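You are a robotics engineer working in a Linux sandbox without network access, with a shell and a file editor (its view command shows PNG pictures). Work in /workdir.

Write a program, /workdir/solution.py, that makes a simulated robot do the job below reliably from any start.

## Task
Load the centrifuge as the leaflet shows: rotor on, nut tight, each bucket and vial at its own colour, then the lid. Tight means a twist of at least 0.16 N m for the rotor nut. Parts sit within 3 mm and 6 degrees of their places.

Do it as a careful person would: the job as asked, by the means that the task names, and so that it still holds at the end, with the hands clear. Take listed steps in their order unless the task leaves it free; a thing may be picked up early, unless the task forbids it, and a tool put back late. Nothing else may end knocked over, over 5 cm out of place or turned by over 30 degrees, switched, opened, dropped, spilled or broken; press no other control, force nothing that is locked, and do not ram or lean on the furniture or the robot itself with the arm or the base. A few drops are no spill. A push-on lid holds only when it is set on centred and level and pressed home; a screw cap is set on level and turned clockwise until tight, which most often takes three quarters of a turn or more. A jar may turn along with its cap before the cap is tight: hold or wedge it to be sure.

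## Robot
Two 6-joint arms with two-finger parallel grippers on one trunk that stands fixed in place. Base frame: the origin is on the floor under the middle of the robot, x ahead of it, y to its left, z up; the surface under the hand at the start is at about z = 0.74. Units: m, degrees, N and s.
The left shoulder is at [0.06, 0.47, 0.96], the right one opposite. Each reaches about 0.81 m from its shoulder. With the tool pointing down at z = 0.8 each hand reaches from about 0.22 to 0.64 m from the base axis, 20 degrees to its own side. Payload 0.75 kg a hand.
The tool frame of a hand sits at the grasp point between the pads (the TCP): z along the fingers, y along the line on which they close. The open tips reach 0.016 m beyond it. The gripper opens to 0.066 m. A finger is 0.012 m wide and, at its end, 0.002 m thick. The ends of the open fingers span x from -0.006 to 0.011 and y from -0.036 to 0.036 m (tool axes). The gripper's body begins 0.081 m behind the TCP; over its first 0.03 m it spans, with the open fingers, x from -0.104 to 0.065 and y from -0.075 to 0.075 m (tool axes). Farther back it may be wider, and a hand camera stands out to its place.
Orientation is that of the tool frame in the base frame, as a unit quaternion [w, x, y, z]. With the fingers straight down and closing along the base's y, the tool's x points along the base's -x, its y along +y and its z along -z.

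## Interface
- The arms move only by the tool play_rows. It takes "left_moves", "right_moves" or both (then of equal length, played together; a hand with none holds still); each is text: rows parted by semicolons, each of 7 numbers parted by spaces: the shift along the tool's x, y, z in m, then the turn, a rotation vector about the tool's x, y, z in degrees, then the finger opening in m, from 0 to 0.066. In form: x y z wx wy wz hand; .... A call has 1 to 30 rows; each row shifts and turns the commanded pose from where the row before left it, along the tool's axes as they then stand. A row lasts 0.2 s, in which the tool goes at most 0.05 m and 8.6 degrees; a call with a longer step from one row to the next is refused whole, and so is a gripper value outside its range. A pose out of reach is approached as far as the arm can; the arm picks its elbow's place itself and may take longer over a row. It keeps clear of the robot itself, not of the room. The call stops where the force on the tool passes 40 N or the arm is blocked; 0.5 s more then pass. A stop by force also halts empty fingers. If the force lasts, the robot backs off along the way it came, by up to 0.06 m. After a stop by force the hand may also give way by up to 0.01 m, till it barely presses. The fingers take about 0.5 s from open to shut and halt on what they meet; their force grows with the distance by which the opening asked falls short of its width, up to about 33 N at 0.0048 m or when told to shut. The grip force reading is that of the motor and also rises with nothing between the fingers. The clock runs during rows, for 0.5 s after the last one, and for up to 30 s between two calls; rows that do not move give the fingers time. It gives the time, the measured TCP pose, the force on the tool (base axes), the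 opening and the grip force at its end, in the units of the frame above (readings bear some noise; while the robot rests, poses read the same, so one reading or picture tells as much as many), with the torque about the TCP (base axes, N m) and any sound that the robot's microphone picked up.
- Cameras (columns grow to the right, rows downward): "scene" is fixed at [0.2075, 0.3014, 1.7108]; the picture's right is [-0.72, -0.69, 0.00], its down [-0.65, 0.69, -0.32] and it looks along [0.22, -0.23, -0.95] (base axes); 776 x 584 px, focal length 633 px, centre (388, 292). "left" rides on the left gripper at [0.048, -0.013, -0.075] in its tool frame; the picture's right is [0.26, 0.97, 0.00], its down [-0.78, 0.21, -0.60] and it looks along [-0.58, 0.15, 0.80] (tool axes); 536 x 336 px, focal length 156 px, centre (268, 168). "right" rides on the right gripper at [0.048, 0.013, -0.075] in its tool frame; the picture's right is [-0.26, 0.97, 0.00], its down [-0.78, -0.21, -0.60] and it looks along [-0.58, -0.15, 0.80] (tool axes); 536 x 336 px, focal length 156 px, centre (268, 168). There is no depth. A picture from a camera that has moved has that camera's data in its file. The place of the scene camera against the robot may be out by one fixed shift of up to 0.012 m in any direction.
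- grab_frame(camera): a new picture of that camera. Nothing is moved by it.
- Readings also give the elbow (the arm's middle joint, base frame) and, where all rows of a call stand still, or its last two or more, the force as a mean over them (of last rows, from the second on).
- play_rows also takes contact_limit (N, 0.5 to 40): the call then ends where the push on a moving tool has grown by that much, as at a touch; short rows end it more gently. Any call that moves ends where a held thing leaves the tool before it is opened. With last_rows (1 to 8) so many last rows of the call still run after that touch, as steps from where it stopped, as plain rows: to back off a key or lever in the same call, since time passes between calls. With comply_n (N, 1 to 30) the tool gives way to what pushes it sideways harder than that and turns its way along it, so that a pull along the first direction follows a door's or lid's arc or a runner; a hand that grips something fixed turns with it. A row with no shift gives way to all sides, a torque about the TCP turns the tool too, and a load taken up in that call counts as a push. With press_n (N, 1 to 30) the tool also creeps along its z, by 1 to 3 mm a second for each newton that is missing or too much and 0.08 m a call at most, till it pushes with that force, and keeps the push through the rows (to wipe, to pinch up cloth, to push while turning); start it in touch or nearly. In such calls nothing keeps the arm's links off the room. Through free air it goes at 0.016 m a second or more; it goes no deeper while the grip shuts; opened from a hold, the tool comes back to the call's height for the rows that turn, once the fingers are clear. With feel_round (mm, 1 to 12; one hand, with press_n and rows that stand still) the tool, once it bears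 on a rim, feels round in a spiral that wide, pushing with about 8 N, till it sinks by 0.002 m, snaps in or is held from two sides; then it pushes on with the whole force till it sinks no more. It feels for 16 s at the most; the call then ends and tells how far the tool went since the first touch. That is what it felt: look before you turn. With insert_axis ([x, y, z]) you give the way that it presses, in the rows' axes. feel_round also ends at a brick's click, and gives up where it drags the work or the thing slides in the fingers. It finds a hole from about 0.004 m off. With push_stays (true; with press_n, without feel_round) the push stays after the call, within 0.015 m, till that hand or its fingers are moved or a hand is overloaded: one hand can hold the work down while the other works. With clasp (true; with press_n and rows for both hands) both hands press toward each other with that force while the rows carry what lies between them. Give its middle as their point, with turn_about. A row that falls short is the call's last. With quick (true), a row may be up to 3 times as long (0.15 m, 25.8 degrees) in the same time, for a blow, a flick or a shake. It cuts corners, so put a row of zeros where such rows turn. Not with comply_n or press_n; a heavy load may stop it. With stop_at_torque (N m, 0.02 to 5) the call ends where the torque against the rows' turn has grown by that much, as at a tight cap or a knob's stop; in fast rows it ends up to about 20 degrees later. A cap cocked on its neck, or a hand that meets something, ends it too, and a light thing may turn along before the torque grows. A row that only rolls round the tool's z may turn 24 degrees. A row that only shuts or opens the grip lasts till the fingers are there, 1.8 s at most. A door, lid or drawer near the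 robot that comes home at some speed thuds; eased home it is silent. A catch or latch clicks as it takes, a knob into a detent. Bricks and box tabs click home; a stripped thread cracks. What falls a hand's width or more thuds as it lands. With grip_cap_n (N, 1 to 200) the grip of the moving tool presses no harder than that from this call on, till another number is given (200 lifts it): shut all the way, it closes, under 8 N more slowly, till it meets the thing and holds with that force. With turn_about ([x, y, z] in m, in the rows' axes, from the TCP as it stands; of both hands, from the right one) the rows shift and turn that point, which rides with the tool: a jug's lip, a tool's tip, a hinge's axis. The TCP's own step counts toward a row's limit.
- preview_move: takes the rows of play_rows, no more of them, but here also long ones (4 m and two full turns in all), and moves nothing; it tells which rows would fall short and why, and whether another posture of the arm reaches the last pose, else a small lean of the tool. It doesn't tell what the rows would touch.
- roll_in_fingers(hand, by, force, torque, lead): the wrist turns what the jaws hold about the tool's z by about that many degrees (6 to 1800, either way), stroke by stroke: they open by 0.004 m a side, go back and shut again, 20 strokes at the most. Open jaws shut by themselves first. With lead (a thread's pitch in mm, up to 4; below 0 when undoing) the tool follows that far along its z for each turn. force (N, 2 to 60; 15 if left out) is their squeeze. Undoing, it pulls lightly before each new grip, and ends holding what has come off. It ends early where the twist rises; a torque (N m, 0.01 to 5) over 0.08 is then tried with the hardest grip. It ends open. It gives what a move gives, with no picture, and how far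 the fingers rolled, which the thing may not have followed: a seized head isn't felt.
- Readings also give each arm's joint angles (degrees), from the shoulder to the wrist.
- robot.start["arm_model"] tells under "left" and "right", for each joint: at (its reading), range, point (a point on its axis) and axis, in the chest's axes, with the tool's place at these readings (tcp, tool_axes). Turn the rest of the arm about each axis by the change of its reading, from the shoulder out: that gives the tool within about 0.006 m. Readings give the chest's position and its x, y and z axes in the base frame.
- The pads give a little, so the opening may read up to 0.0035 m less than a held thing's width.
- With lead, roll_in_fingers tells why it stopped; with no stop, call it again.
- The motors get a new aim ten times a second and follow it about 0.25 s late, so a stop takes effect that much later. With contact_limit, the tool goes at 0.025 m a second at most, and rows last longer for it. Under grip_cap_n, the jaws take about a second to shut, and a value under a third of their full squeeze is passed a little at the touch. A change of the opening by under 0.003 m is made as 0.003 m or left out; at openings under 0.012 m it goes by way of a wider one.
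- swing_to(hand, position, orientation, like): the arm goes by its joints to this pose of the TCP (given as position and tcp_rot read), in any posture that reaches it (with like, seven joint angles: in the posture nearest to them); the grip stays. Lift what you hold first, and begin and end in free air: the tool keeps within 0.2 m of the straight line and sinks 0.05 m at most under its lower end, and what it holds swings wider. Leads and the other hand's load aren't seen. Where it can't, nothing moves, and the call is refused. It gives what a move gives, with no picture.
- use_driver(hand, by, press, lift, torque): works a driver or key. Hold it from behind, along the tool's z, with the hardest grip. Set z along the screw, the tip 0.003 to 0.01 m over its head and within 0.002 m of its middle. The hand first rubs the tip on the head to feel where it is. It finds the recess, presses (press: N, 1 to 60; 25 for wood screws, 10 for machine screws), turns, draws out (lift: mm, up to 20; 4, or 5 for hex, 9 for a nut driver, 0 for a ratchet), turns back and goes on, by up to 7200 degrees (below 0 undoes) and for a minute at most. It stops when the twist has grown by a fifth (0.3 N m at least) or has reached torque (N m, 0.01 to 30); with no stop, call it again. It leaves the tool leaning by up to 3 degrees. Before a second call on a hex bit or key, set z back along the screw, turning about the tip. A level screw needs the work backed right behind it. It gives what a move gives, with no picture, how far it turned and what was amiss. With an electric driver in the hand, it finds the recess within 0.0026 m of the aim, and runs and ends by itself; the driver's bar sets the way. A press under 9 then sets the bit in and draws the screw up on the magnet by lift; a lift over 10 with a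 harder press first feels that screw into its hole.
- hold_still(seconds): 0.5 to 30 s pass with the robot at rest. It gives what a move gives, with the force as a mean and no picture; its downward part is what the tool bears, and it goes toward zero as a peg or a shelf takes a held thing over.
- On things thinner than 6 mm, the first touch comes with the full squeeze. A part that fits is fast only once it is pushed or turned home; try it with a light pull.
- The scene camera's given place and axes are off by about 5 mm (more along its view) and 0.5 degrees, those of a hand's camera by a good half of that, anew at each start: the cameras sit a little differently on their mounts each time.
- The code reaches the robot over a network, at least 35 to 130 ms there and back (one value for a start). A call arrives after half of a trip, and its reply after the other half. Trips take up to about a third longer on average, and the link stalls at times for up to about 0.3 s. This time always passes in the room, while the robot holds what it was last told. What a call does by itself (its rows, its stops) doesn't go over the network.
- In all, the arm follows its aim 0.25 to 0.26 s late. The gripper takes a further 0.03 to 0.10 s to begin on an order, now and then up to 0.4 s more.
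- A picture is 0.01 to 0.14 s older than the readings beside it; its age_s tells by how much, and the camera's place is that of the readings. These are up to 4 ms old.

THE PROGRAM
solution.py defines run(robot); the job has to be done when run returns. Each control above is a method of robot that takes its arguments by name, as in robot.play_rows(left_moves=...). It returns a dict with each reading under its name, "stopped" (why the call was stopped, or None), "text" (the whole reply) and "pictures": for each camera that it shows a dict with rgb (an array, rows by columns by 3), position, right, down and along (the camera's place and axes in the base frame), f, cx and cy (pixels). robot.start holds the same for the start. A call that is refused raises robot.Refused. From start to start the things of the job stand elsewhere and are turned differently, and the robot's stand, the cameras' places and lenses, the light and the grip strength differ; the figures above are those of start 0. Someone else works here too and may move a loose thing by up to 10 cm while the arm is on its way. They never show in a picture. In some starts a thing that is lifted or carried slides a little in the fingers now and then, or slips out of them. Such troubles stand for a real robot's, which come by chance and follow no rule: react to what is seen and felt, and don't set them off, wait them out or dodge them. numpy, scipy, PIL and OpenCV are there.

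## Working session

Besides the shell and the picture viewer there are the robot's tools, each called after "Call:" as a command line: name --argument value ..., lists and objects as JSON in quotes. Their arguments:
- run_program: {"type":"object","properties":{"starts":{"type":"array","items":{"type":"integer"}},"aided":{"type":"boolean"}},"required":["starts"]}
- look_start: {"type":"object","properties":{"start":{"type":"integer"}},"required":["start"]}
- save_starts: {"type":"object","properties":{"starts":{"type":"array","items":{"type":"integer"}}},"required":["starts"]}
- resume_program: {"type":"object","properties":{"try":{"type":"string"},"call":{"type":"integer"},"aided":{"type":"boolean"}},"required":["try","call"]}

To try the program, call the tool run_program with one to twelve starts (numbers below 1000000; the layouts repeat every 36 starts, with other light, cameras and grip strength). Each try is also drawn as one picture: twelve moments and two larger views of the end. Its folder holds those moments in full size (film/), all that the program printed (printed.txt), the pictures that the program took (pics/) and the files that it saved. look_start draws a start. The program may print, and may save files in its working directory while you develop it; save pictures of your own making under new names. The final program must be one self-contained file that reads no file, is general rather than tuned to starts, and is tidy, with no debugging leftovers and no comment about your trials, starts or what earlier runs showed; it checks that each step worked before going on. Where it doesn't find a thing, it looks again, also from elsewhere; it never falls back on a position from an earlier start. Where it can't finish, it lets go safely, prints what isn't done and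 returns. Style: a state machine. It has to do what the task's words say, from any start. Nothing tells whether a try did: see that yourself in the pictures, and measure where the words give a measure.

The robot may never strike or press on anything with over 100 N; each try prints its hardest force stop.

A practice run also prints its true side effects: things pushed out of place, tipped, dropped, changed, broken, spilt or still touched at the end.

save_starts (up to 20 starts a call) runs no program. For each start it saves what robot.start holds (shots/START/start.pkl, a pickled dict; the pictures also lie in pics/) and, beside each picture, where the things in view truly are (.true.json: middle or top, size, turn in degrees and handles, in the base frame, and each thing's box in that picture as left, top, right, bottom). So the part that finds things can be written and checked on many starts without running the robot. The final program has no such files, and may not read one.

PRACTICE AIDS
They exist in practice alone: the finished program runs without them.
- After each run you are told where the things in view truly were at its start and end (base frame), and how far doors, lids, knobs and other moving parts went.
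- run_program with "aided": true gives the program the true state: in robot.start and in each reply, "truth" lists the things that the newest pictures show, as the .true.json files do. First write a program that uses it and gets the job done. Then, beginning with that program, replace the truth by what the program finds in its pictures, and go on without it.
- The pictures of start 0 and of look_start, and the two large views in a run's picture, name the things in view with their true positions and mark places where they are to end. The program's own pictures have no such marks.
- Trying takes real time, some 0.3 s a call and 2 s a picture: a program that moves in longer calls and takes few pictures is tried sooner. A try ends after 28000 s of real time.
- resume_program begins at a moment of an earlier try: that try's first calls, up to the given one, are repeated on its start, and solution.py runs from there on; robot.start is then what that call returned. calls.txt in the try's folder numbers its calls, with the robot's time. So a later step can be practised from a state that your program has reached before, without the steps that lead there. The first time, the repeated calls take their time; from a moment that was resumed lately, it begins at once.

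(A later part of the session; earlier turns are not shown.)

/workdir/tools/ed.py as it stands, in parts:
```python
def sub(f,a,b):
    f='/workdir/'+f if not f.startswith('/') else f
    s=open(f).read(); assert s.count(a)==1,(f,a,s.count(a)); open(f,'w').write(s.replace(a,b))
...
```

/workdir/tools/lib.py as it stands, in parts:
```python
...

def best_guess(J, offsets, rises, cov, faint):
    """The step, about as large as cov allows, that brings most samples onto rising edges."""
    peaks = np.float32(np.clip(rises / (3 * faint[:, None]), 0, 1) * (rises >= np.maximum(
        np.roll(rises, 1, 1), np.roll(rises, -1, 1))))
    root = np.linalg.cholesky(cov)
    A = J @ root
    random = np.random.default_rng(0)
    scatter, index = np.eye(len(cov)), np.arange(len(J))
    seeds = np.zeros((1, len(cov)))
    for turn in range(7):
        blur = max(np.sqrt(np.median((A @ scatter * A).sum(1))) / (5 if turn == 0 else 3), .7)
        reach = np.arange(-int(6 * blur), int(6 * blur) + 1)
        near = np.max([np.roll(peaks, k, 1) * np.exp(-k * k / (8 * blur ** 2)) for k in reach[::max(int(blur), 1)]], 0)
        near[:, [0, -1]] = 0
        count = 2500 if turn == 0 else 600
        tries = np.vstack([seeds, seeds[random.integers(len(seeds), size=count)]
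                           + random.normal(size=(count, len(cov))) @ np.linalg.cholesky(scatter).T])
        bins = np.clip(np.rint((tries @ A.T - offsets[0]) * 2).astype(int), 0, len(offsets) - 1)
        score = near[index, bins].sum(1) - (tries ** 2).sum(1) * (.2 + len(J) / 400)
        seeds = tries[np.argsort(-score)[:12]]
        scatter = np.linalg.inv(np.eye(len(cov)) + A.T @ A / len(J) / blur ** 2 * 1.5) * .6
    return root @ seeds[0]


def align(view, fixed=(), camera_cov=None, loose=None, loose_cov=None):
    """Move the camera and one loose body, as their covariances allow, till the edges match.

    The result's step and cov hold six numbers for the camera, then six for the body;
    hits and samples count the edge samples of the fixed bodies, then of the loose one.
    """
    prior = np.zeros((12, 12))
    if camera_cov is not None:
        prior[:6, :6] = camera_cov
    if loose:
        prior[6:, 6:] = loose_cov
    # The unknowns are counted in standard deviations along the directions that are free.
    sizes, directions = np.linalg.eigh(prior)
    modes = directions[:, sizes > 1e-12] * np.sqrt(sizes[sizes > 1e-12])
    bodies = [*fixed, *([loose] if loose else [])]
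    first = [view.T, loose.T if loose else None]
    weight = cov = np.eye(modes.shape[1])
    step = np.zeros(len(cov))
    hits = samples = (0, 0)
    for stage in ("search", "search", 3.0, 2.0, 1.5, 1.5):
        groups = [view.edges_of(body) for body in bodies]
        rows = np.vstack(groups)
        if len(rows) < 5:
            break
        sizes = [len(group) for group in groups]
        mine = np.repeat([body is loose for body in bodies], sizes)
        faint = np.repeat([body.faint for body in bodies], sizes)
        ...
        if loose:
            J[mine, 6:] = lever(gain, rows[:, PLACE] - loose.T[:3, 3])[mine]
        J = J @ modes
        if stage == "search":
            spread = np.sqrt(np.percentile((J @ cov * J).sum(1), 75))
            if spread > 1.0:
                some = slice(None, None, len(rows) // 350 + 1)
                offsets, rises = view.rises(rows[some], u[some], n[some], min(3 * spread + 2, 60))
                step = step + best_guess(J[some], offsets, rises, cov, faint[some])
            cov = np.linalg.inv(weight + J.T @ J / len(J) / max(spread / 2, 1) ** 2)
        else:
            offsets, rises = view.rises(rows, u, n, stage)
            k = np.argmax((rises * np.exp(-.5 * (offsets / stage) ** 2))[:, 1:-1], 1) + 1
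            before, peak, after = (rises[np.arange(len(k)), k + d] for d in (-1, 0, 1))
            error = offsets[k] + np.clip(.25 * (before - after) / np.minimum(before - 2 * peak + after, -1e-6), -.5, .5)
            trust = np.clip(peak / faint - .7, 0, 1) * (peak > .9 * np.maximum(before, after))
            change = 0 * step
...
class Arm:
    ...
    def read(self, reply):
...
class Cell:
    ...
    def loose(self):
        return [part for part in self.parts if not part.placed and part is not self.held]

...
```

```bash
cd /workdir && cat src/70_cell.py; cat exp/harness.py; cat build.py
```

```text
# ---------------------------------------------------------------- the work cell

# Where the hands wait, in the robot's frame, for the left side.
PARKING = ((.3, .46, 1.05), (.22, .66, 1.05))
SURE = 400

InHand = namedtuple("InHand", "hold hits samples")


def fit_in_hand(view, part, tool, hold, slide, swing):
    """Fit a held part's pose in the tool's frame: it slides mostly downward, and swings about the pads."""
    part.T, closing = tool @ hold, tool[:3, 1]
    across = unit(np.cross(closing, EZ))
    shifts = (np.cross(closing, across) * slide, across * slide / 5, closing * .0003)
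    turns = (closing * swing, np.cross(closing, part.T[:3, 2]) * (.3 * DEG + swing / 15), part.T[:3, 2] * swing * part.keyed)
    spread = np.array([*(np.r_[shift, 0, 0, 0] for shift in shifts),
                       *(np.r_[np.cross(axis, part.T[:3, 3] - outer(tool, PAD)), axis] for axis in turns)])
    fit = align(view, loose=part, loose_cov=spread.T @ spread)
    return InHand(inverse(tool) @ part.T, fit.hits[1], fit.samples[1])


class Cell:
    """The arms, the kit and the parts as they are known, with the moves and looks that all steps share."""

    def __init__(self, robot):
        self.robot, self.kit, self.parts = robot, Kit(), []
        self.arms = [Arm(robot, side) for side in ("left", "right")]
        self.base, self.feeder, self.active = None, None, None
        self.held, self.in_hand, self.as_taken = None, None, None

    def obstacles(self, but=None):
        return [self.kit, *surroundings(self.base, self.feeder), *(part for part in self.parts if part is not but)]

    def loose(self):
        return [part for part in self.parts if not part.placed and part is not self.held]

    # Looking

    def overview(self):
        """Find the kit and the parts with the scene camera; False if the kit is not to be seen."""
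        view = View(self.robot.grab_frame(camera="scene")["pictures"]["scene"])
        base = find_kit(view, self.kit)
        if base is None:
            return False
        if self.base is None or norm(gap(inverse(base), inverse(self.base)) * [1, 1, 1, .3, .3, .3]) > .004:
            self.base, self.parts = base, [part for part in self.parts if part.placed]
            for arm in self.arms:
                arm.base = base
        self.take_stock(view)
        return True

    def look(self, arm, part=None, cov=None):
        """Take a picture with a hand, place it on the kit, and refine the pose of one part in it.

        Returns the view, and whether that part was seen.
        """
        if self.held:
            self.held.T = arm.tool @ self.in_hand
        view = arm.picture([self.kit, *self.parts])
        landmarks = [self.kit] + [p for p in self.parts if p.placed and p.kind == "rotor" and p is not part]
        before, start = part and part.T, view.T
        for doubt in (0, 8):
            arm.cov[arm.DRIFT, arm.DRIFT] += doubt * arm.DRIFT_COV
            fit = align(view, landmarks, arm.camera_uncertainty()[1], part, cov)
            if fit.hits[0] >= .35 * fit.samples[0] or fit.samples[0] < 30:
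                break
            view.T = start
            if part:
                part.T = before
        else:
            raise Setback("the kit is not where it was")
        seen = fit.hits[1] >= max(8, .45 * fit.samples[1])
        arm.learn(view, fit)
        view.blockers[0].T = view.T @ inverse(arm.mount)
        if part and not seen:
            part.T = before
        return view, seen

    def take_stock(self, view, doubted=None):
        """Bring the list of loose parts up to date with a view; a doubted part has to be found anew."""
        self.feeder = self.feeder or find_feeder(view)
        matches = {part: recognise(view, part) for part in self.loose()}
        unsure = [part for part, match in matches.items() if match is None or match < .7 or part is doubted]
        found = Search(view, self.kit, [part for part in self.parts if part not in unsure]).find()
        for old in unsure:
            new = min(found, key=lambda part: norm(part.middle - old.middle), default=None)
            if new and norm(new.middle - old.middle) < .016:
                found.remove(new)
                if old is doubted or new.detail > .9 * old.detail:
                    self.parts[self.parts.index(old)] = new
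            elif matches[old] is not None and matches[old] < .45:
                self.parts.remove(old)
        for new in sorted(found, key=lambda part: -part.detail):
            lacking = sum(str(part) == str(new) for part in self.parts) < new.count
            clear = room(outer(new.T, new.points * (.5, .5, 1)), self.parts).min() > 0
            if clear and (lacking or new.detail > SURE) and not (self.feeder and self.feeder.distance(new.middle) < 0):
                self.parts.append(new)

    def take(self, arm, part):
        self.held, part.placed = part, False
        self.in_hand = self.as_taken = inverse(arm.tool) @ part.T

    def look_in_hand(self, arm, view):
        """Measure how the held part sits in the fingers, and notice if it has slid or swung."""
        part, tool = self.held, view.T @ inverse(arm.mount)
        near, far = (fit_in_hand(view, part, tool, self.as_taken, *doubt) for doubt in ((.0004, .6 * DEG), (.005, 10 * DEG)))
        moved = norm(outer(far.hold, part.points) - outer(self.as_taken, part.points)).max()
        if far.hits > 1.1 * near.hits + 2 or (moved > .003 and far.hits >= max(near.hits, .6 * far.samples)):
            self.as_taken = far.hold
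            near = far
        self.in_hand = near.hold
        part.T = arm.tool @ self.in_hand

    # Moving

    def clearance(self, arm, tools):
        points = gripper_points(arm.opening if self.held else arm.grip)[0]
        if self.held:
            points = np.vstack([points, outer(self.in_hand, self.held.points)])
        return room(np.array([outer(T, points) for T in tools]), self.obstacles(self.held)).min(1)

    def raised(self, arm, T, level):
        """T lifted to a level, and drawn toward the shoulder as far as the arm's reach demands."""
        T = shifted(T, EZ * max(level - T[2, 3], 0))
        wrist = T[:3, 3] - T[:3, 2] * HAND - arm.root(arm.errors)[:3, 3]
        excess = norm(wrist[:2]) - np.sqrt(.598 ** 2 - wrist[2] ** 2)
        return shifted(T, -unit(wrist * [1, 1, 0]) * max(excess, 0))

    def rise(self, arm, height):
        arm.move(self.raised(arm, arm.tool, arm.tool[2, 3] + height), pace=.008)

    def travel(self, arm, goal, grip=None):
        """Go to a pose through free air, no higher than it takes to keep clear of things."""
        if self.active not in (None, arm):
            self.park()
        self.active = arm
        root, goal, best = arm.root(arm.errors), self.raised(arm, goal, -1), None
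        for level in np.arange(.03, .31, .03):
            stops = [arm.tool, self.raised(arm, arm.tool, level), self.raised(arm, goal, level), goal]
            qs = arm.postures(np.array(stops))[0]
            spare = []
            for k, (a, b) in enumerate(zip(qs, qs[1:])):
                gaps = self.clearance(arm, [root @ forward(a + t * (b - a))[0] for t in np.linspace(0, 1, 25 if k == 1 else 7)])
                spare.append(gaps.min() - min(.028, (gaps[0] - .002, .028, gaps[-1] - .002)[k]))
            if best is None or min(spare) > best[0] + .002:
                best = min(spare), stops
            if min(spare) >= 0:
                break
        stops = best[1]
        vias = [T for T, before in zip(stops[1:3], stops) if min(norm(gap(before, T)), norm(gap(T, goal))) > .006]
        arm.sweep(*vias, goal, grip=grip)

    def parking(self, arm, choice=0):
        return pose(np.multiply(PARKING[choice], (1, arm.sign, 1)), ry(np.pi))

    def park(self):
        """Take the working hand out of the way."""
        if self.active:
            self.travel(self.active, self.base @ self.parking(self.active))
            self.active = None

    def look_at(self, X, distance, lean):
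        """A view of a point from a distance, by the hand that gets there best at about a lean, or None."""
        best = (np.inf, None, None)
        for arm in self.arms:
            T = np.tile(np.eye(4), (len(LEANS), len(HEADINGS), 1, 1))
            T[..., :3, :3] = HOLDS[ON_HEAD]
            T[..., :3, 3] = X - HOLDS[ON_HEAD] @ (arm.mount[:3, 3] + arm.mount[:3, 2] * distance)
            costs = (strain(arm, T) + abs(LEANS[:, None] - lean) / (10 * DEG)).ravel()
            order = np.argsort(costs)[:60]
            T = T.reshape(-1, 4, 4)[order]
            costs = np.where(self.clearance(arm, T) > .03, costs[order], np.inf)
            if costs.min() < best[0]:
                best = costs.min(), arm, T[np.argmin(costs)]
        _, arm, T = best
        if arm:
            self.travel(arm, T, WIDEST)
            return self.look(arm)[0]
        return None
import pickle,io,base64,zlib,builtins,traceback,time
np.set_printoptions(precision=1, suppress=True, linewidth=200)
MOST_SETBACKS=6; MAXREAL=5000
class Rec:
    def __init__(s, robot):
        s._r, s.start, s.Refused = robot, robot.start, robot.Refused
        s.f = open('log.pkl', 'wb'); pickle.dump(('start', {}, robot.start), s.f); s.n = 0; s.real=0; s.t0=time.time(); s.last = robot.start
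    def __getattr__(s, name):
        def call(**k):
            t0=time.time()
            if t0-s.t0>MAXREAL: raise KeyboardInterrupt
            try: r = getattr(s._r, name)(**k)
            except s.Refused as e: tr('REFUSED',name,str(e)[:300]); raise
            s.n += 1; s.real+=time.time()-t0
            if 'time' in r: s.last = r
            if name!='grab_frame':
                r2={a:b for a,b in r.items() if a!='pictures'}
                odd=[(a,b) for a,b in r.items() if not a.startswith(('left_','right_','chest')) and a not in('text','pictures','truth','time') and b and 'joints allow' not in a and a!='stops so far']
                if odd: tr('   !!',str(odd)[:300])
            else: r2=r
            pickle.dump((name, k, r2, s.n), s.f); s.f.flush(); return r
        return call
VIEWS=open('views.pkl','wb'); TRACE=open('trace.txt','w'); REC=None
def tr(*a): builtins.print('%3d'%(REC.n if REC else 0),*a,file=TRACE,flush=True)
def desc(bs): return [(type(b).__name__,getattr(b,'colour',None),b.T,getattr(b,'opening',None)) for b in bs]
def dbg(v,bodies,tag=''):
    pickle.dump(dict(n=REC.n,tag=tag,T=v.T,bodies=desc(bodies),blockers=desc(v.blockers)),VIEWS); VIEWS.flush()
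def ck(obj):
    class P(pickle.Pickler):
        def persistent_id(s,o):
            if o is REC: return 'robot'
            if isinstance(o,type) and o.__module__==Kit.__module__: return 'cls:'+o.__name__
            if o is Transfer: return 'cls:Transfer'
    with open('ck_%d.pkl'%REC.n,'wb') as f: P(f).dump((REC.n,obj))
def unck():
    class U(pickle.Unpickler):
        def persistent_load(s,i): return REC if i=='robot' else globals()[i[4:]]
    REC.n,obj=U(io.BytesIO(zlib.decompress(base64.b64decode(CK)))).load(); return obj
def mm(x): return str(np.round(np.array(x)*1000,1))
def pp(p): return '%s%s t%.0f d%.0f'%(p,(p.middle*1000).round(),tilt(p.T)/DEG,p.detail)
def around(cls,name):
    def deco(f):
        orig=getattr(cls,name); setattr(cls,name,lambda s,*a,**k:f(orig,s,*a,**k))
    return deco
FITS=[]
_align=align
def align(*a,**k): f=_align(*a,**k); FITS.append(f); return f
@around(Cell,'look')
def _(o,c,a,part=None,cov=None):
    t0=a.tool; p0=part.T if part else None; del FITS[:]
    try: v,seen=o(c,a,part,cov)
    except Setback: tr('  look FAILED',['%d/%d'%(f.hits[0],f.samples[0]) for f in FITS]); raise
    f=FITS[-1]; e=gap(t0,a.tool)
    s='  look%s %d/%d d'%('2'*(len(FITS)>1),f.hits[0],f.samples[0])+mm(e[:3])+'%.1f'%(norm(e[3:])/DEG)
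    if part: s+=' %s %d/%d '%(part.kind,f.hits[1],f.samples[1])+mm(f.step[6:9])+'%.1f'%(norm(f.step[9:])/DEG)+' z%.1f'%(part.T[2,3]*1000)
    tr(s); dbg(v,[c.kit]+[p for p in (part,) if p]); return v,seen
@around(Cell,'look_in_hand')
def _(o,c,a,v):
    h0,k0=c.in_hand,c.as_taken; del FITS[:]; o(c,a,v); e=gap(c.as_taken,c.in_hand)
    s='    held '+' '.join('%d/%d'%(f.hits[1],f.samples[1]) for f in FITS)+mm(e[:3])+str(e[3:]/DEG)
    if k0 is not c.as_taken: e=gap(k0,c.as_taken); s+=' SLID'+mm(e[:3])+str(e[3:]/DEG)
    if JOB.state in('insert','set_down'): s+=' off'+mm(gap(JOB.target(),c.held.T)[:3])+'t%.1f'%(tilt(c.held.T)/DEG)
    tr(s); T=c.held.T; c.held.T=v.T@inverse(a.mount)@c.in_hand; dbg(v,[c.kit,c.held]+([JOB.slot.carrier.part] if JOB.slot.carrier and JOB.state=='insert' else [])); c.held.T=T
@around(Cell,'take_stock')
def _(o,c,v,*a):
    old=list(c.parts); o(c,v,*a)
    tr('  stock -',[pp(p) for p in old if p not in c.parts and not any(str(q)==str(p) and norm(q.middle-p.middle)<.004 and abs(tilt(p.T)-tilt(q.T))<.15 for q in c.parts)],
       '+',[pp(p) for p in c.parts if p not in old and not any(str(q)==str(p) and norm(q.middle-p.middle)<.004 and abs(tilt(p.T)-tilt(q.T))<.15 for q in old)])
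    dbg(v,[c.kit]+c.parts)
@around(Arm,'move')
def _(o,a,*P,**k):
    o(a,*P,**k); e=gap(P[-1],a.tool); tr('  move err' if k.get('free',True) else '  STAB err',mm(e[:3]),'%.1f'%(norm(e[3:])/DEG),'F',a.force,'tq%.2f'%a.torque[2],'op%.1f'%(a.opening*1000))
def state(name):
    @around(Job,name)
    def _(o,j):
        j.state=name
        if name in('choose','insert'): ck(j)
        tr('==',name,'t%.0f'%REC.last['time'],pp(j.part) if name in('approach','check') else '')
        if name=='approach':
            g=j.transfer; tr('  plan',g.arm.side,'lean %.0f cost %.1f op%.0f'%(np.arcsin(-g.hold[2,0])/DEG,g.cost,g.opening*1000),mm(g.target[:3,3]),g.height,g.final)
        try: return o(j)
        except (Setback,REC.Refused) as e: tr('SETBACK',e); raise
for n in 'survey review search choose approach grasp set_down insert release check tighten recover put_aside finish'.split(): state(n)
def resume(j):
    return getattr(j,j.state)
def run(robot):
    global REC,JOB
    REC=Rec(robot); JOB=unck() if CK else Job(REC)
    if CK:
        first=resume(JOB); survey=JOB.survey
        def once(): del JOB.survey; return first()
        JOB.survey=once
    try: JOB.run()
    except KeyboardInterrupt: tr('CUT'); builtins.print('cut')
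    except Exception: tr(traceback.format_exc()); builtins.print(traceback.format_exc()[-600:])
    tr('END real %.0f of %.0f'%(REC.real,time.time()-REC.t0),JOB.setbacks)
"""build.py [lib] [--ck runs/X/ck_N.pkl] [extra.py ...] : joins src/*.py into solution.py (with experiments appended) and lib.py"""
import glob,sys,base64,zlib
src=''.join(open(f).read() for f in sorted(glob.glob('/workdir/src/*.py')))
open('/workdir/tools/lib.py','w').write(src)
a=sys.argv[1:]
if a[:1]==['lib']: sys.exit()
ck=None
if '--ck' in a:
    i=a.index('--ck'); ck=base64.b64encode(zlib.compress(open(a[i+1],'rb').read())).decode(); del a[i:i+2]
if a: src+='\n\nCK=%r\n'%ck
for f in a: src+='\n\n'+open(f).read()
open('/workdir/solution.py','w').write(src)
```

```bash
cd /workdir && cat src/80_job.py
```

```text
# ---------------------------------------------------------------- the job

# Points that the hands look at: always the first four, the others while a part is lacking.
LOOKOUTS = ((-.11, .19), (.08, .22), (-.1, -.2), (.08, -.2), (-.17, -.12), (-.1, -.32), (-.18, -.28), (.16, -.24),
            (-.16, 0), (.035, 0), (-.19, .14), (-.16, .3), (-.02, .14), (-.04, .31), (.15, .28))
MOST_SETBACKS = 25
TIGHT, NUT_TURNS = .175, 10


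class Slot:
    """The place of one part: on the spindle, or at a point of the part in another slot."""

    def __init__(self, sort, colour=None, carrier=None, at=(0, 0)):
        self.sort, self.colour, self.carrier, self.at, self.part = sort, colour, carrier, at, None

    def __str__(self):
        return str(self.sort(None, self.colour))

    @property
    def T(self):
        xy = outer(self.carrier.part.T, (*self.at, 0))[:2] if self.carrier else SPINDLE
        return pose((*xy, self.sort.seat))

    def takes(self, part):
        return type(part) is self.sort and part.colour == self.colour

    def holds(self, part):
        off = part.T[:3, 3] - self.T[:3, 3]
        turn = abs(wrap(heading(part.T), np.pi)) * part.keyed
        return self.takes(part) and norm(off[:2]) < .0035 and off[2] < part.proud and max(tilt(part.T), turn) < 6 * DEG

    def fill(self, part):
        self.part, part.placed = part, True
        part.T = pose(part.T[:3, 3], rz(heading(part.T)))


class Job:
    """A state machine: each state is a method that does one step and returns the next state."""

    def __init__(self, robot):
        self.robot, self.cell = robot, Cell(robot)
        rotor = Slot(Rotor)
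        buckets = [Slot(Bucket, colour, rotor, at) for colour, at in Rotor.holes]
        self.nut = Slot(Nut)
        self.stages = [[rotor], [self.nut], buckets, [Slot(Vial, slot.colour, slot) for slot in buckets], [Slot(Lid)]]
        self.slot = self.part = self.transfer = self.origin = None
        self.screwed = self.tight = False
        self.setbacks, self.surveys, self.replans = [], 0, 0

    def run(self):
        state = self.survey
        while state:
            try:
                state = state()
            except (Setback, self.robot.Refused, np.linalg.LinAlgError) as setback:
                self.setbacks.append(str(setback))
                if self.cell.active:
                    self.cell.active.shunned.append(self.cell.active.tool)
                state = {MOST_SETBACKS + 3: self.finish, MOST_SETBACKS + 4: None}.get(len(self.setbacks), self.recover)
        missing = [str(slot) for stage in self.stages for slot in stage if not slot.part]
        if missing:
            print(f"Not done, as {self.setbacks[-1]}. Not in place: {', '.join(missing)}.")
        if not self.tight:
            print("Not done: the rotor nut was not felt to be tight.")

    # Helpers

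    @property
    def arm(self):
        return self.transfer.arm

    def lacking(self):
        """The empty slots for which no part is known."""
        spare, out = self.cell.loose(), []
        for slot in (slot for stage in self.stages for slot in stage if not slot.part):
            part = next(filter(slot.takes, spare), None)
            spare.remove(part) if part else out.append(slot)
        return out

    def target(self):
        """Where the held part is to go, by the newest measurements."""
        T = self.transfer.target
        return pose(self.slot.T[:3, 3], T[:3, :3]) if self.transfer.final else T

    def tool_for(self, height):
        """The tool's pose that holds the part at a height over its target."""
        return shifted(self.target(), EZ * height) @ inverse(self.cell.in_hand)

    def height(self):
        """How far the held part is over its target."""
        return self.part.T[2, 3] - self.target()[2, 3]

    def engaged(self):
        """Whether the held part is already some way into its place."""
        off = (self.arm.tool @ self.cell.in_hand - self.target())[:3, 3]
        return self.transfer.final and norm(off[:2]) < .005 and off[2] < self.part.deep

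    def check_hold(self):
        if not -.0045 < self.arm.opening - width_in(self.part, self.transfer.hold) < .002:
            raise Setback(f"the {self.part} is not between the fingers")

    def watch(self):
        """Measure the held part and what it goes into, in one picture."""
        self.check_hold()
        in_sight = self.transfer.final and self.slot.carrier and self.height() > self.part.entry + .012
        carrier = self.slot.carrier.part if in_sight else None
        view, _ = self.cell.look(self.arm, carrier, carrier and carrier.play)
        self.cell.look_in_hand(self.arm, view)

    def track(self, shift):
        if not self.cell.look(self.arm, self.part, self.part.freedom(shift, 3 * DEG))[1]:
            raise Setback(f"the {self.part} is not where it was")

    # States

    def survey(self):
        """Find the kit and the parts from afar."""
        cell = self.cell
        cell.park()
        for choice in np.roll(range(len(PARKING)), self.surveys):
            for arm in cell.arms:
                arm.swing(cell.parking(arm, choice))
            if cell.overview():
                break
        else:
            raise Setback("the kit is not to be seen")
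        self.surveys += 1
        if self.slot:
            return self.review
        for arm in cell.arms:
            arm.calibrate_mount()
        return self.search

    def review(self):
        """Look into the bowl, and see which places of the present stage are truly filled."""
        cell = self.cell
        view = cell.look_at(np.array([*SPINDLE, RIM]), .19, 20 * DEG)
        for slot in next(stage for stage in self.stages if self.slot in stage) if view else ():
            part = slot.part or slot.sort(slot.T, slot.colour)
            before = part.T
            fit = align(view, loose=part, loose_cov=part.freedom(.0012, 3 * DEG) + variances(0, 0, part.proud / 3, 0, 0, 0))
            share = fit.hits[1] / fit.samples[1] if fit.samples[1] >= 25 else .45
            if share > .55 and slot.holds(part) and (not part.colour or colour_shown(view, part) > .85):
                cell.parts = [other for other in cell.parts if not slot.holds(other) and other is not part] + [part]
                slot.fill(part)
            elif share < .3 and slot.part:
                cell.parts.remove(part)
                slot.part = None
            else:
                part.T = before
        return self.search

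    def search(self):
        """Look closer with the hands: once all round the board, and further on while a part is lacking."""
        for k, point in enumerate(LOOKOUTS):
            if self.lacking() or (k < 4 and not self.slot):
                view = self.cell.look_at(np.array([*point, .025]), .22 if k < 4 else .19, -7 * DEG)
                if view:
                    self.cell.take_stock(view)
        return self.choose

    def choose(self):
        """Pick the next slot, the part for it and the way to get it there."""
        cell = self.cell
        if len(self.setbacks) > MOST_SETBACKS:
            return self.finish
        if self.nut.part and not self.screwed:
            return self.tighten
        slots = next(filter(None, ([slot for slot in stage if not slot.part] for stage in self.stages)), None)
        if not slots:
            return self.finish
        if any(slot in self.lacking() for slot in slots):
            self.setbacks.append("a part is not to be found")
            return self.survey if self.setbacks.count(self.setbacks[-1]) < 6 else self.finish
        # The hardest place to reach comes first, while there is most room round it.
        for slot in sorted(slots, key=lambda s: -min(norm((arm.root(arm.errors) - s.T)[:2, 3]) for arm in cell.arms)):
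            for detours in (False, True):
                plans = [(plan_transfer(cell.arms, part, slot.T, cell.obstacles(part), detours), part)
                         for part in filter(slot.takes, cell.loose())]
                self.transfer, self.part = min(plans, key=lambda plan: plan[0].cost + 5 * (plan[1].detail < SURE))
                if self.transfer.cost < (np.inf if detours else STOP_COST + 2):
                    self.slot = slot
                    return self.approach
        for part in filter(slots[0].takes, cell.loose()):
            cell.parts.remove(part)
        raise Setback(f"there is no way to take the {slots[0]} to its place")

    def approach(self):
        """Go over the part and make sure that it lies as the plan has it."""
        cell, part, planned = self.cell, self.part, self.part.T
        cell.travel(self.arm, shifted(planned @ self.transfer.hold, EZ * .05), min(self.transfer.opening + .01, WIDEST))
        part.detail = 0
        cell.take_stock(cell.look(self.arm)[0], part if len(part.tilts) > 1 else None)
        for now in filter(self.slot.takes, cell.loose()):
            if now.keyed:
                now.T = min(now.T, now.T @ pose(R=rz(np.pi)), key=lambda T: norm(gap(planned, T)))
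            elif not now.lying:
                now.T = pose(now.T[:3, 3], between(planned[:3, 2], now.T[:3, 2]) @ planned[:3, :3])
            step = gap(planned, now.T)
            if norm(step[:3]) < .004 and norm(step[3:]) < 8 * DEG:
                self.part, self.replans = now, 0
                return self.grasp
        self.replans += 1
        if self.replans > 4:
            self.replans = 0
            raise Setback(f"the {part} is not where it was")
        return self.choose

    def grasp(self):
        cell, arm, part, hold = self.cell, self.arm, self.part, self.transfer.hold
        for height, doubt in ((.022, .002), (0, .001)):
            arm.move(shifted(part.T @ hold, EZ * height), pace=.007, grip=self.transfer.opening)
            self.track(doubt)
        arm.settle(part.T @ hold, .0012)
        arm.set_grip(0)
        self.check_hold()
        cell.look(arm, part, part.freedom(.002, 3 * DEG))
        cell.take(arm, part)
        self.origin = part.T
        cell.rise(arm, .045)
        self.check_hold()
        cell.look_in_hand(arm, cell.look(arm)[0])
        return self.insert if self.transfer.final else self.set_down

    def set_down(self):
        """Put the held part down on its resting place."""
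        self.cell.travel(self.arm, self.tool_for(.03))
        self.watch()
        self.arm.move(self.tool_for(.012), pace=.006)
        self.watch()
        for depth in (.002, .005):
            self.arm.move(self.tool_for(-depth), pace=.004, free=False)
            self.watch()
            if self.height() < .0015:
                break
        return self.release

    def insert(self):
        """Lower the part into its place, and come back up for another aim if it lands on the rim."""
        arm, entry = self.arm, self.part.entry
        self.cell.travel(arm, self.tool_for(entry + .035))
        self.watch()
        for _ in range(8):
            for over in (.018, .011, .005):
                arm.move(self.cell.raised(arm, self.tool_for(entry + over), -1), pace=.005)
                if over != .011:
                    self.watch()
            arm.move(self.tool_for(entry - .008), pace=.004, free=False)
            self.watch()
            if self.height() < max(entry - .004, self.part.proud):
                arm.move(self.tool_for(self.transfer.height), pace=.004, free=False)
                self.watch()
                if self.height() < self.part.deep:
                    return self.release
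            self.cell.rise(arm, entry + .025 - self.height())
        raise Setback(f"the {self.part} does not go into its place")

    def release(self):
        cell, part = self.cell, self.part
        self.arm.set_grip(min(width_in(part, self.transfer.hold) + .007, WIDEST))
        cell.held = None
        T = self.target()
        part.T = pose((*part.T[:2, 3], T[2, 3] + .005 * (self.transfer.final and part.kind == "rotor nut")), T[:3, :3])
        cell.rise(self.arm, .04)
        return self.check

    def check(self):
        """See that the part stands where it was put."""
        part, final = self.part, self.transfer.final
        seen = self.cell.look(self.arm, part, part.freedom(.002, 3 * DEG) + variances(0, 0, .003 * final, .03 * final, .03 * final, 0))[1]
        if not seen or (final and not self.slot.holds(part)):
            raise Setback(f"the {part} did not stay where it was put")
        if final:
            self.slot.fill(part)
        return self.review if final and all(slot.part for slot in self.stages[-2]) and not self.stages[-1][0].part else self.choose

    def tighten(self):
        """Screw the nut down stroke by stroke, till it sits on the rotor and has borne the twist twice."""
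        cell, nut = self.cell, self.nut.part
        arm, hold, arc = plan_stroke(cell.arms, nut, cell.obstacles(nut))
        if not arm:
            raise Setback("there is no room to turn the nut")
        opening, borne, levels = nut.width + .009, [], []
        angles = np.linspace(0, arc, int(arc / (7.3 * DEG)) + 2)

        def tool(angle):
            return pose((*SPINDLE, nut.T[2, 3]), rz(-angle)) @ hold

        cell.travel(arm, shifted(tool(0), EZ * .025), opening)
        for _ in range(int(NUT_TURNS * 2 * np.pi / arc)):
            cell.look(arm, nut, variances(.0005, .0005, .001, 0, 0, 0))
            levels.append(nut.T[2, 3])
            arm.settle(tool(0), .0022)
            arm.set_grip(0)
            if abs(arm.opening - nut.width) > .004:
                raise Setback("the nut is not between the fingers")
            borne.append(False)
            try:
                arm.move(*map(tool, angles[1:]), free=False, stop_at_torque=TIGHT)
            except TorqueReached:
                borne[-1] = True
            arm.set_grip(opening)
            self.tight = sum(borne[-3:]) >= 2 and levels[-1] < nut.seat + .003
            stalled = sum(level < levels[-1] + .0004 for level in levels) * arc > 3 * np.pi
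            if self.tight or (stalled and levels[-1] < nut.seat + .003):
                self.screwed = True
                cell.rise(arm, .04)
                return self.survey
            reached = min(angles, key=lambda angle: norm(gap(tool(angle), arm.tool)))
            arm.move(*map(tool, angles[angles <= max(reached - .01, 0)][::-1]))
        raise Setback("the nut does not get tight")

    def recover(self):
        """After a setback: get the hand clear, put down what it still holds, and take stock anew."""
        cell, arm = self.cell, self.cell.active
        if arm:
            if cell.held:
                arm.set_grip(0)
                if abs(arm.opening - width_in(cell.held, self.transfer.hold)) < .0045:
                    return self.release if self.engaged() else self.put_aside
                cell.parts.remove(cell.held)
                cell.held = None
            arm.set_grip(min(max(arm.opening + .007, arm.grip), WIDEST))
            cell.rise(arm, .05)
        for part in cell.loose():
            part.detail = min(part.detail, SURE)
        return self.survey if len(self.setbacks) <= MOST_SETBACKS else self.finish

    def put_aside(self):
        """Find the nearest resting place for the held part."""
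        cell, arm, part = self.cell, self.arm, self.cell.held
        cell.rise(arm, .04)
        cell.look_in_hand(arm, cell.look(arm)[0])
        holds = holds_on(part)
        lean, side = np.unravel_index(np.argmin(norm((holds - inverse(cell.in_hand)).reshape(*holds.shape[:2], 16))), holds.shape[:2])
        options = [(cost, T @ pose(R=rz(HEADINGS[turn]))) for T in [*resting_places(part, cell.obstacles(part))[:-1], self.origin]
                   for turn, cost in enumerate(hold_costs([arm], part, T, cell.obstacles(part))[0][0, lean, TURNED[side]])]
        self.transfer = self.transfer._replace(target=min(options, key=lambda option: option[0])[1], final=False)
        return self.set_down

    def finish(self):
        """Lower whatever is still held till it touches, let go, and take the hand clear."""
        cell, arm = self.cell, self.cell.active
        if cell.held:
            with suppress(Setback):
                arm.move(shifted(arm.tool, EZ * (TABLE - (arm.tool @ cell.in_hand)[2, 3])), free=False, contact_limit=10)
            arm.set_grip(min(arm.opening + .01, WIDEST))
            cell.held = None
            cell.rise(arm, .06)
        cell.park()


def run(robot):
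    Job(robot).run()
```

```bash
cd /workdir && cat tools/dv.py tools/ed.py tools/sum.py tools/brief.sh; ls tools; ls runs | tail -30; head -20 runs/026_start207/trace.txt; nproc
```

```text
import sys,pickle,json,time
sys.path.insert(0,'/workdir/tools')
from lib import *
import lib
from mont import mont
from geo import truth,start
np.set_printoptions(precision=2,suppress=True,linewidth=200)
def kit_true(s):
    b=[t for t in truth(s) if 'white centri' in t['name']][0]; R=rz((b['yaw']+90)*DEG)
    return pose(np.r_[b['centre'][:2],.75]-R@[.0225,0,0],R)
def overlay(v,bodies,k=1,box=None,gamma=.8,pts=None):
    im=cv2.resize((255*np.clip(v.rgb/255,0,1)**gamma).astype(np.uint8),None,fx=k,fy=k,interpolation=cv2.INTER_CUBIC)
    P=[v.project(v.edges_of(b)[:,:3]) for b in bodies]+([pts] if pts is not None else [])
    for i,U in enumerate(P):
        for u in (U+.5)*k-.5:
            if abs(u).max()<1e4: cv2.circle(im,(int(u[0]*16),int(u[1]*16)),8 if k<3 else 14,[(255,255,0),(0,255,255),(255,0,255)][min(i,2)],-1,cv2.LINE_AA,4)
    if box is not None:
        x0,y0,x1,y1=[int(b) for b in box]; out=np.zeros(((y1-y0)*k,(x1-x0)*k,3),np.uint8); c=im[max(0,y0*k):max(0,y1*k),max(0,x0*k):max(0,x1*k)]
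        out[max(0,-y0*k):max(0,-y0*k)+c.shape[0],max(0,-x0*k):max(0,-x0*k)+c.shape[1]]=c; im=out
    return im
KINDS={'rotor':Rotor,'nut':Nut,'bucket':Bucket,'vial':Vial,'lid':Lid}
def true_parts(things,K):
    out=[]
    for t in things:
        n=t['name'].split()
        if n[-1] in KINDS and 'size' in t:
            p=KINDS[n[-1]](None,n[0] if n[0] in COLOURS else None); p.info=t
            c=inner(K,np.array(t['centre'])); R=rz((t['yaw']+90)*DEG-heading(K)) if n[-1]=='rotor' else np.eye(3)
            p.T=pose(c-R[:,2]*p.height/2,R); out.append(p)
    return out
class Fake:
    class Refused(Exception): pass
    def __init__(s,st): s.start=st
def load(path):
    out=[]
    with open(path,'rb') as f:
        while True:
            try: out.append(pickle.load(f))
            except Exception: return out
def loadlog(run):
    L=load(f'/workdir/runs/{run}/log.pkl'); return {(e[3] if len(e)>3 else i):e for i,e in enumerate(L)}
def mk(d):
    n,col,T,op=d
    if n=='Kit': return Kit()
    if n=='Fingers': return Fingers(T,op)
    return getattr(lib,n)(T,col)
def getview(L,d):
    v=View(list(L[d['n']][2]['pictures'].values())[0]); v.T=d['T']; v.blockers=[mk(b) for b in d['blockers']]
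    bs=[]
    for b in d['bodies']:
        same=[x for x,y in zip(v.blockers,d['blockers']) if y[0]==b[0] and np.allclose(y[2],b[2])]
        bs.append(same[0] if same else mk(b))
    return v,bs
def show(run,ns,k=2,box=(140,20,400,230),cols=3,marks=True,out='view/a.png',gamma=.8):
    L=loadlog(run); V={d['n']:d for d in load(f'/workdir/runs/{run}/views.pkl')}; ims=[]
    for n in ns:
        if n in V: v,bs=getview(L,V[n])
        else: v,bs=View(list(L[n][2]['pictures'].values())[0]),[]
        ims.append(overlay(v,bs if marks else [],k,box,gamma))
    mont(ims,cols,'/workdir/'+out,ns)
def loadck(run,n):
    class U(pickle.Unpickler):
        def persistent_load(s,i): return None if i=='robot' else getattr(lib,i[4:])
    return U(open(f'/workdir/runs/{run}/ck_{n}.pkl','rb')).load()[1]
def sub(f,a,b):
    f='/workdir/'+f if not f.startswith('/') else f
    s=open(f).read(); assert s.count(a)==1,(f,a,s.count(a)); open(f,'w').write(s.replace(a,b))
def between(f,a,b,new):
    f='/workdir/'+f; s=open(f).read(); assert s.count(a)==1,(f,a,s.count(a)); i=s.index(a); j=s.index(b,i) if b else len(s); open(f,'w').write(s[:i]+new+s[j:])
G,V,K,P,S,A,PL,C,J=['src/%s.py'%n for n in '10_geometry 20_vision 30_kit 40_parts 45_search 50_arm 60_plan 70_cell 80_job'.split()]
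import sys,re
for run in sys.argv[1:]:
    L=open(f'/workdir/runs/{run}/trace.txt').read().split('\n'); print('#',run); cur=''; st=''
    for i,l in enumerate(L):
        m=re.match(r' *(\d+) == (\w+) t(\d+) ?(.*)',l)
        if m:
            st=m[2]
            if st in('approach','tighten','survey','finish','put_aside'):
                if cur: print(cur)
                cur='%s %s'%(m[1],m[4].split('[')[0]+(' t'+m[4].split(' t')[1].split()[0] if m[4] and ' t0' not in m[4] else '') if st=='approach' else st.upper())
        elif ' plan ' in l: w=l.split(); cur+=' %s%s/%s%s'%(w[2][0].upper(),w[4],w[6],'' if w[-1]=='True' else ' STAGE')
        elif 'SETBACK' in l: cur+=' !!%s:%s'%(l.split()[0],l.split('SETBACK')[1][:70])
        elif 'END' in l or 'CUT' in l or 'Error' in l: print(cur); cur=l[:40]
        elif ' held ' in l:
            if 'SLID' in l: cur+=' slid'+re.sub(r' +',' ',re.search(r'SLID(\[.*?\]\[.*?\])',l)[1])
            if st=='insert' and 'off[' in l:
                o=[float(x) for x in re.search(r'off\[(.*?)\]',l)[1].split()]
                if 'STAB' in L[i-2]: cur+=' (%.1f %.1f %.0f)'%tuple(o)
        elif 'stock' in l and not l.endswith('[] + []') and int(l.split()[0])>3: cur+=' '+re.sub(r' +',' ',l.split('stock')[1]).replace("'",'').replace('.','')[:150]
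        elif 'look2' in l: cur+=' look2'
        elif '!!' in l and 'stopped' not in l: cur+=' '+l.split('!!')[1][:80]
        elif '!!' in l and st=='tighten': cur+=' stop@'+l.split()[0]
    print(cur)
#!/bin/bash
# brief.sh 026 : setbacks and oddities of a batch
cd /workdir/tools
for r in $(ls ../runs | grep "^$1"); do python sum.py $r | grep -E '^#|!!|TIGHTEN|END|CUT|Error| \[.*\]  ?\+|look2' | sed 's/slid\[[^]]*\]\[[^]]*\]/s/g; s/stopped in row . (.* hand): //' | cut -c1-${2:-230}; done
ba0.py
ba1.py
ba2.py
ba_finger.py
brief.sh
col.py
data.py
det.py
dims.py
dims2.py
dv.py
ed.py
exp_head.py
geo.py
ih2.py
inhand.py
jfit.py
joints.py
kin.py
lib.py
lid.py
lid2.py
lid3.py
lidfit.py
mont.py
probe.py
resid.py
routes.py
slots.py
sum.py
020_start0
020_start7
021_start0
021_start7
022_start7
023_start2
023_start23
023_start3
023_start4
024_start3
025_start144
025_start146
025_start147
025_start149
025_start152
025_start163
025_start173
025_start178
026_start181
026_start189
026_start190
026_start191
026_start193
026_start194
026_start195
026_start199
026_start204
026_start206
026_start207
026_start214
  0 == survey t0 
  3   stock - [] + ['blue bucket[ -68. -270.   23.] t0 d551', 'blue bucket[-173. -120.   13.] t0 d538', 'rotor nut[-113.  275.    8.] t0 d522', 'rotor[  89. -200.   12.] t0 d516', 'red bucket[-142. -268.   23.] t0 d515', 'red bucket[ -29. -160.   23.] t0 d504', 'red vial[-190.  169.   -1.] t89 d501', 'red vial[-126.  115.   30.] t0 d460', 'blue vial[-151.  231.   30.] t0 d453', 'blue vial[-61. 200.  30.] t0 d413', 'lid[ 67. 210.  28.] t0 d355']
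  5 == search t3 
  7   look2 40/110 d[11.6 -2.8 -2.1]1.9
  7   stock - ['red vial[-190.  169.   -1.] t89 d501', 'red vial[-126.  115.   30.] t0 d460', 'blue vial[-151.  231.   30.] t0 d453', 'blue vial[-61. 200.  30.] t0 d413'] + ['red vial[-191.  114.   -1.] t90 d649', 'blue vial[-154.  184.   30.] t0 d531', 'blue vial[-61. 150.  30.] t0 d506']
  9   look FAILED ['19/133', '41/130']
  9 SETBACK the kit is not where it was
  9 == recover t14 
 11   move err [-0.1  0.4 -1.7] 0.3 F [ 1.6  0.9 -5.3] tq0.02 op66.0
 11 == survey t18 
 15   stock - [] + ['red vial[-190.  169.   -1.] t88 d501', 'red vial[-126.  115.   30.] t0 d460', 'blue vial[-151.  231.   30.] t0 d439', 'blue vial[-62. 200.  30.] t0 d413']
 17 == search t24 
 19   look 39/110 d[2.9 0.1 0.2]0.8
 19   stock - ['red vial[-190.  169.   -1.] t88 d501', 'red vial[-126.  115.   30.] t0 d460', 'blue vial[-151.  231.   30.] t0 d439', 'blue vial[-62. 200.  30.] t0 d413'] + []
 21   look FAILED ['24/153', '31/168']
 21 SETBACK the kit is not where it was
 21 == recover t34 
 23   move err [ 0.9 -0.4 -0.9] 0.5 F [ 1.5  0.6 -5.7] tq0.01 op66.0
 23 == survey t37 
 27   stock - [] + ['red vial[-190.  169.   -1.] t88 d501', 'blue vial[-151.  231.   30.] t0 d453', 'red vial[-126.  115.   30.] t0 d444']
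2
```

```bash
cd /workdir/tools && cat > /tmp/e1.py <<'EOF'
from ed import *
sub(V,'def best_guess(J, offsets, rises, cov, faint):','def best_guess(J, offsets, rises, cov, faint, random):')
sub(V,'''    random = np.random.default_rng(0)
    scatter, index''','''    scatter, index''')
sub(V,'def align(view, fixed=(), camera_cov=None, loose=None, loose_cov=None):','def align(view, fixed=(), camera_cov=None, loose=None, loose_cov=None, seed=0):')
sub(V,'''    step = np.zeros(len(cov))
    hits''','''    step, random = np.zeros(len(cov)), np.random.default_rng(seed)
    hits''')
sub(V,'cov, faint[some])','cov, faint[some], random)')
s=open('/workdir/'+V).read()
s+='''

def locate(view, landmarks, camera_cov, loose=None, loose_cov=None):
    """Align a view, from several random beginnings if it may be far out; None if it does not match."""
    rough = np.trace(camera_cov[:3, :3]) > .012 ** 2
    before, best = (view.T, loose and loose.T), None
    for seed in range(10 if rough else 1):
        fit = align(view, landmarks, camera_cov, loose, loose_cov, seed)
        share = fit.hits[0] / fit.samples[0] if fit.samples[0] >= 30 else .5
        if share >= (.5 if rough else .35) and (best is None or share > best[0]):
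            best = share, fit, (view.T, loose and loose.T)
        view.T = before[0]
        if loose:
            loose.T = before[1]
        if best and best[0] > .65:
            break
    if best is None:
        return None
    view.T = best[2][0]
    if loose:
        loose.T = best[2][1]
    return best[1]
'''
open('/workdir/'+V,'w').write(s)
EOF
python /tmp/e1.py 2>&1 || (cp /tmp/e1.py e1.py && python e1.py; rm e1.py); cd .. && grep -h " look" runs/02[56]*/trace.txt | grep -v FAILED | awk '{split($3,a,"/"); if (a[2]>0) print int(a[1]/a[2]*20)/20}' | sort -n | uniq -c; for r in runs/02[56]*; do grep -m4 " look" $r/trace.txt | awk '{printf "%s ", $3}'; echo $r; done
```

```text
Traceback (most recent call last):
  File "/tmp/e1.py", line 1, in <module>
    from ed import *
ModuleNotFoundError: No module named 'ed'
      5 0.35
      7 0.4
      9 0.45
     29 0.5
     45 0.55
     98 0.6
    271 0.65
    513 0.7
    560 0.75
    660 0.8
    465 0.85
    370 0.9
    343 0.95
    158 1
115/115 110/118 109/122 148/180 runs/025_start144
90/94 118/131 124/138 132/159 runs/025_start146
105/114 122/133 87/96 99/115 runs/025_start147
104/111 180/192 111/126 130/152 runs/025_start149
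116/120 150/150 116/124 140/166 runs/025_start152
144/145 201/202 78/88 140/151 runs/025_start163
121/154 147/171 91/114 124/139 runs/025_start173
92/96 119/133 109/121 180/222 runs/025_start178
100/104 86/125 98/122 145/178 runs/026_start181
120/123 121/130 104/116 140/181 runs/026_start189
123/130 148/154 98/116 155/192 runs/026_start190
117/144 110/127 66/84 150/182 runs/026_start191
116/119 115/124 87/137 139/193 runs/026_start193
103/106 146/147 118/136 150/182 runs/026_start194
125/137 145/147 114/126 134/156 runs/026_start195
117/119 201/203 93/107 140/158 runs/026_start199
112/116 107/120 105/119 174/232 runs/026_start204
114/117 117/134 96/108 153/184 runs/026_start206
40/110 FAILED 39/110 FAILED runs/026_start207
91/107 112/121 85/106 170/207 runs/026_start214
```

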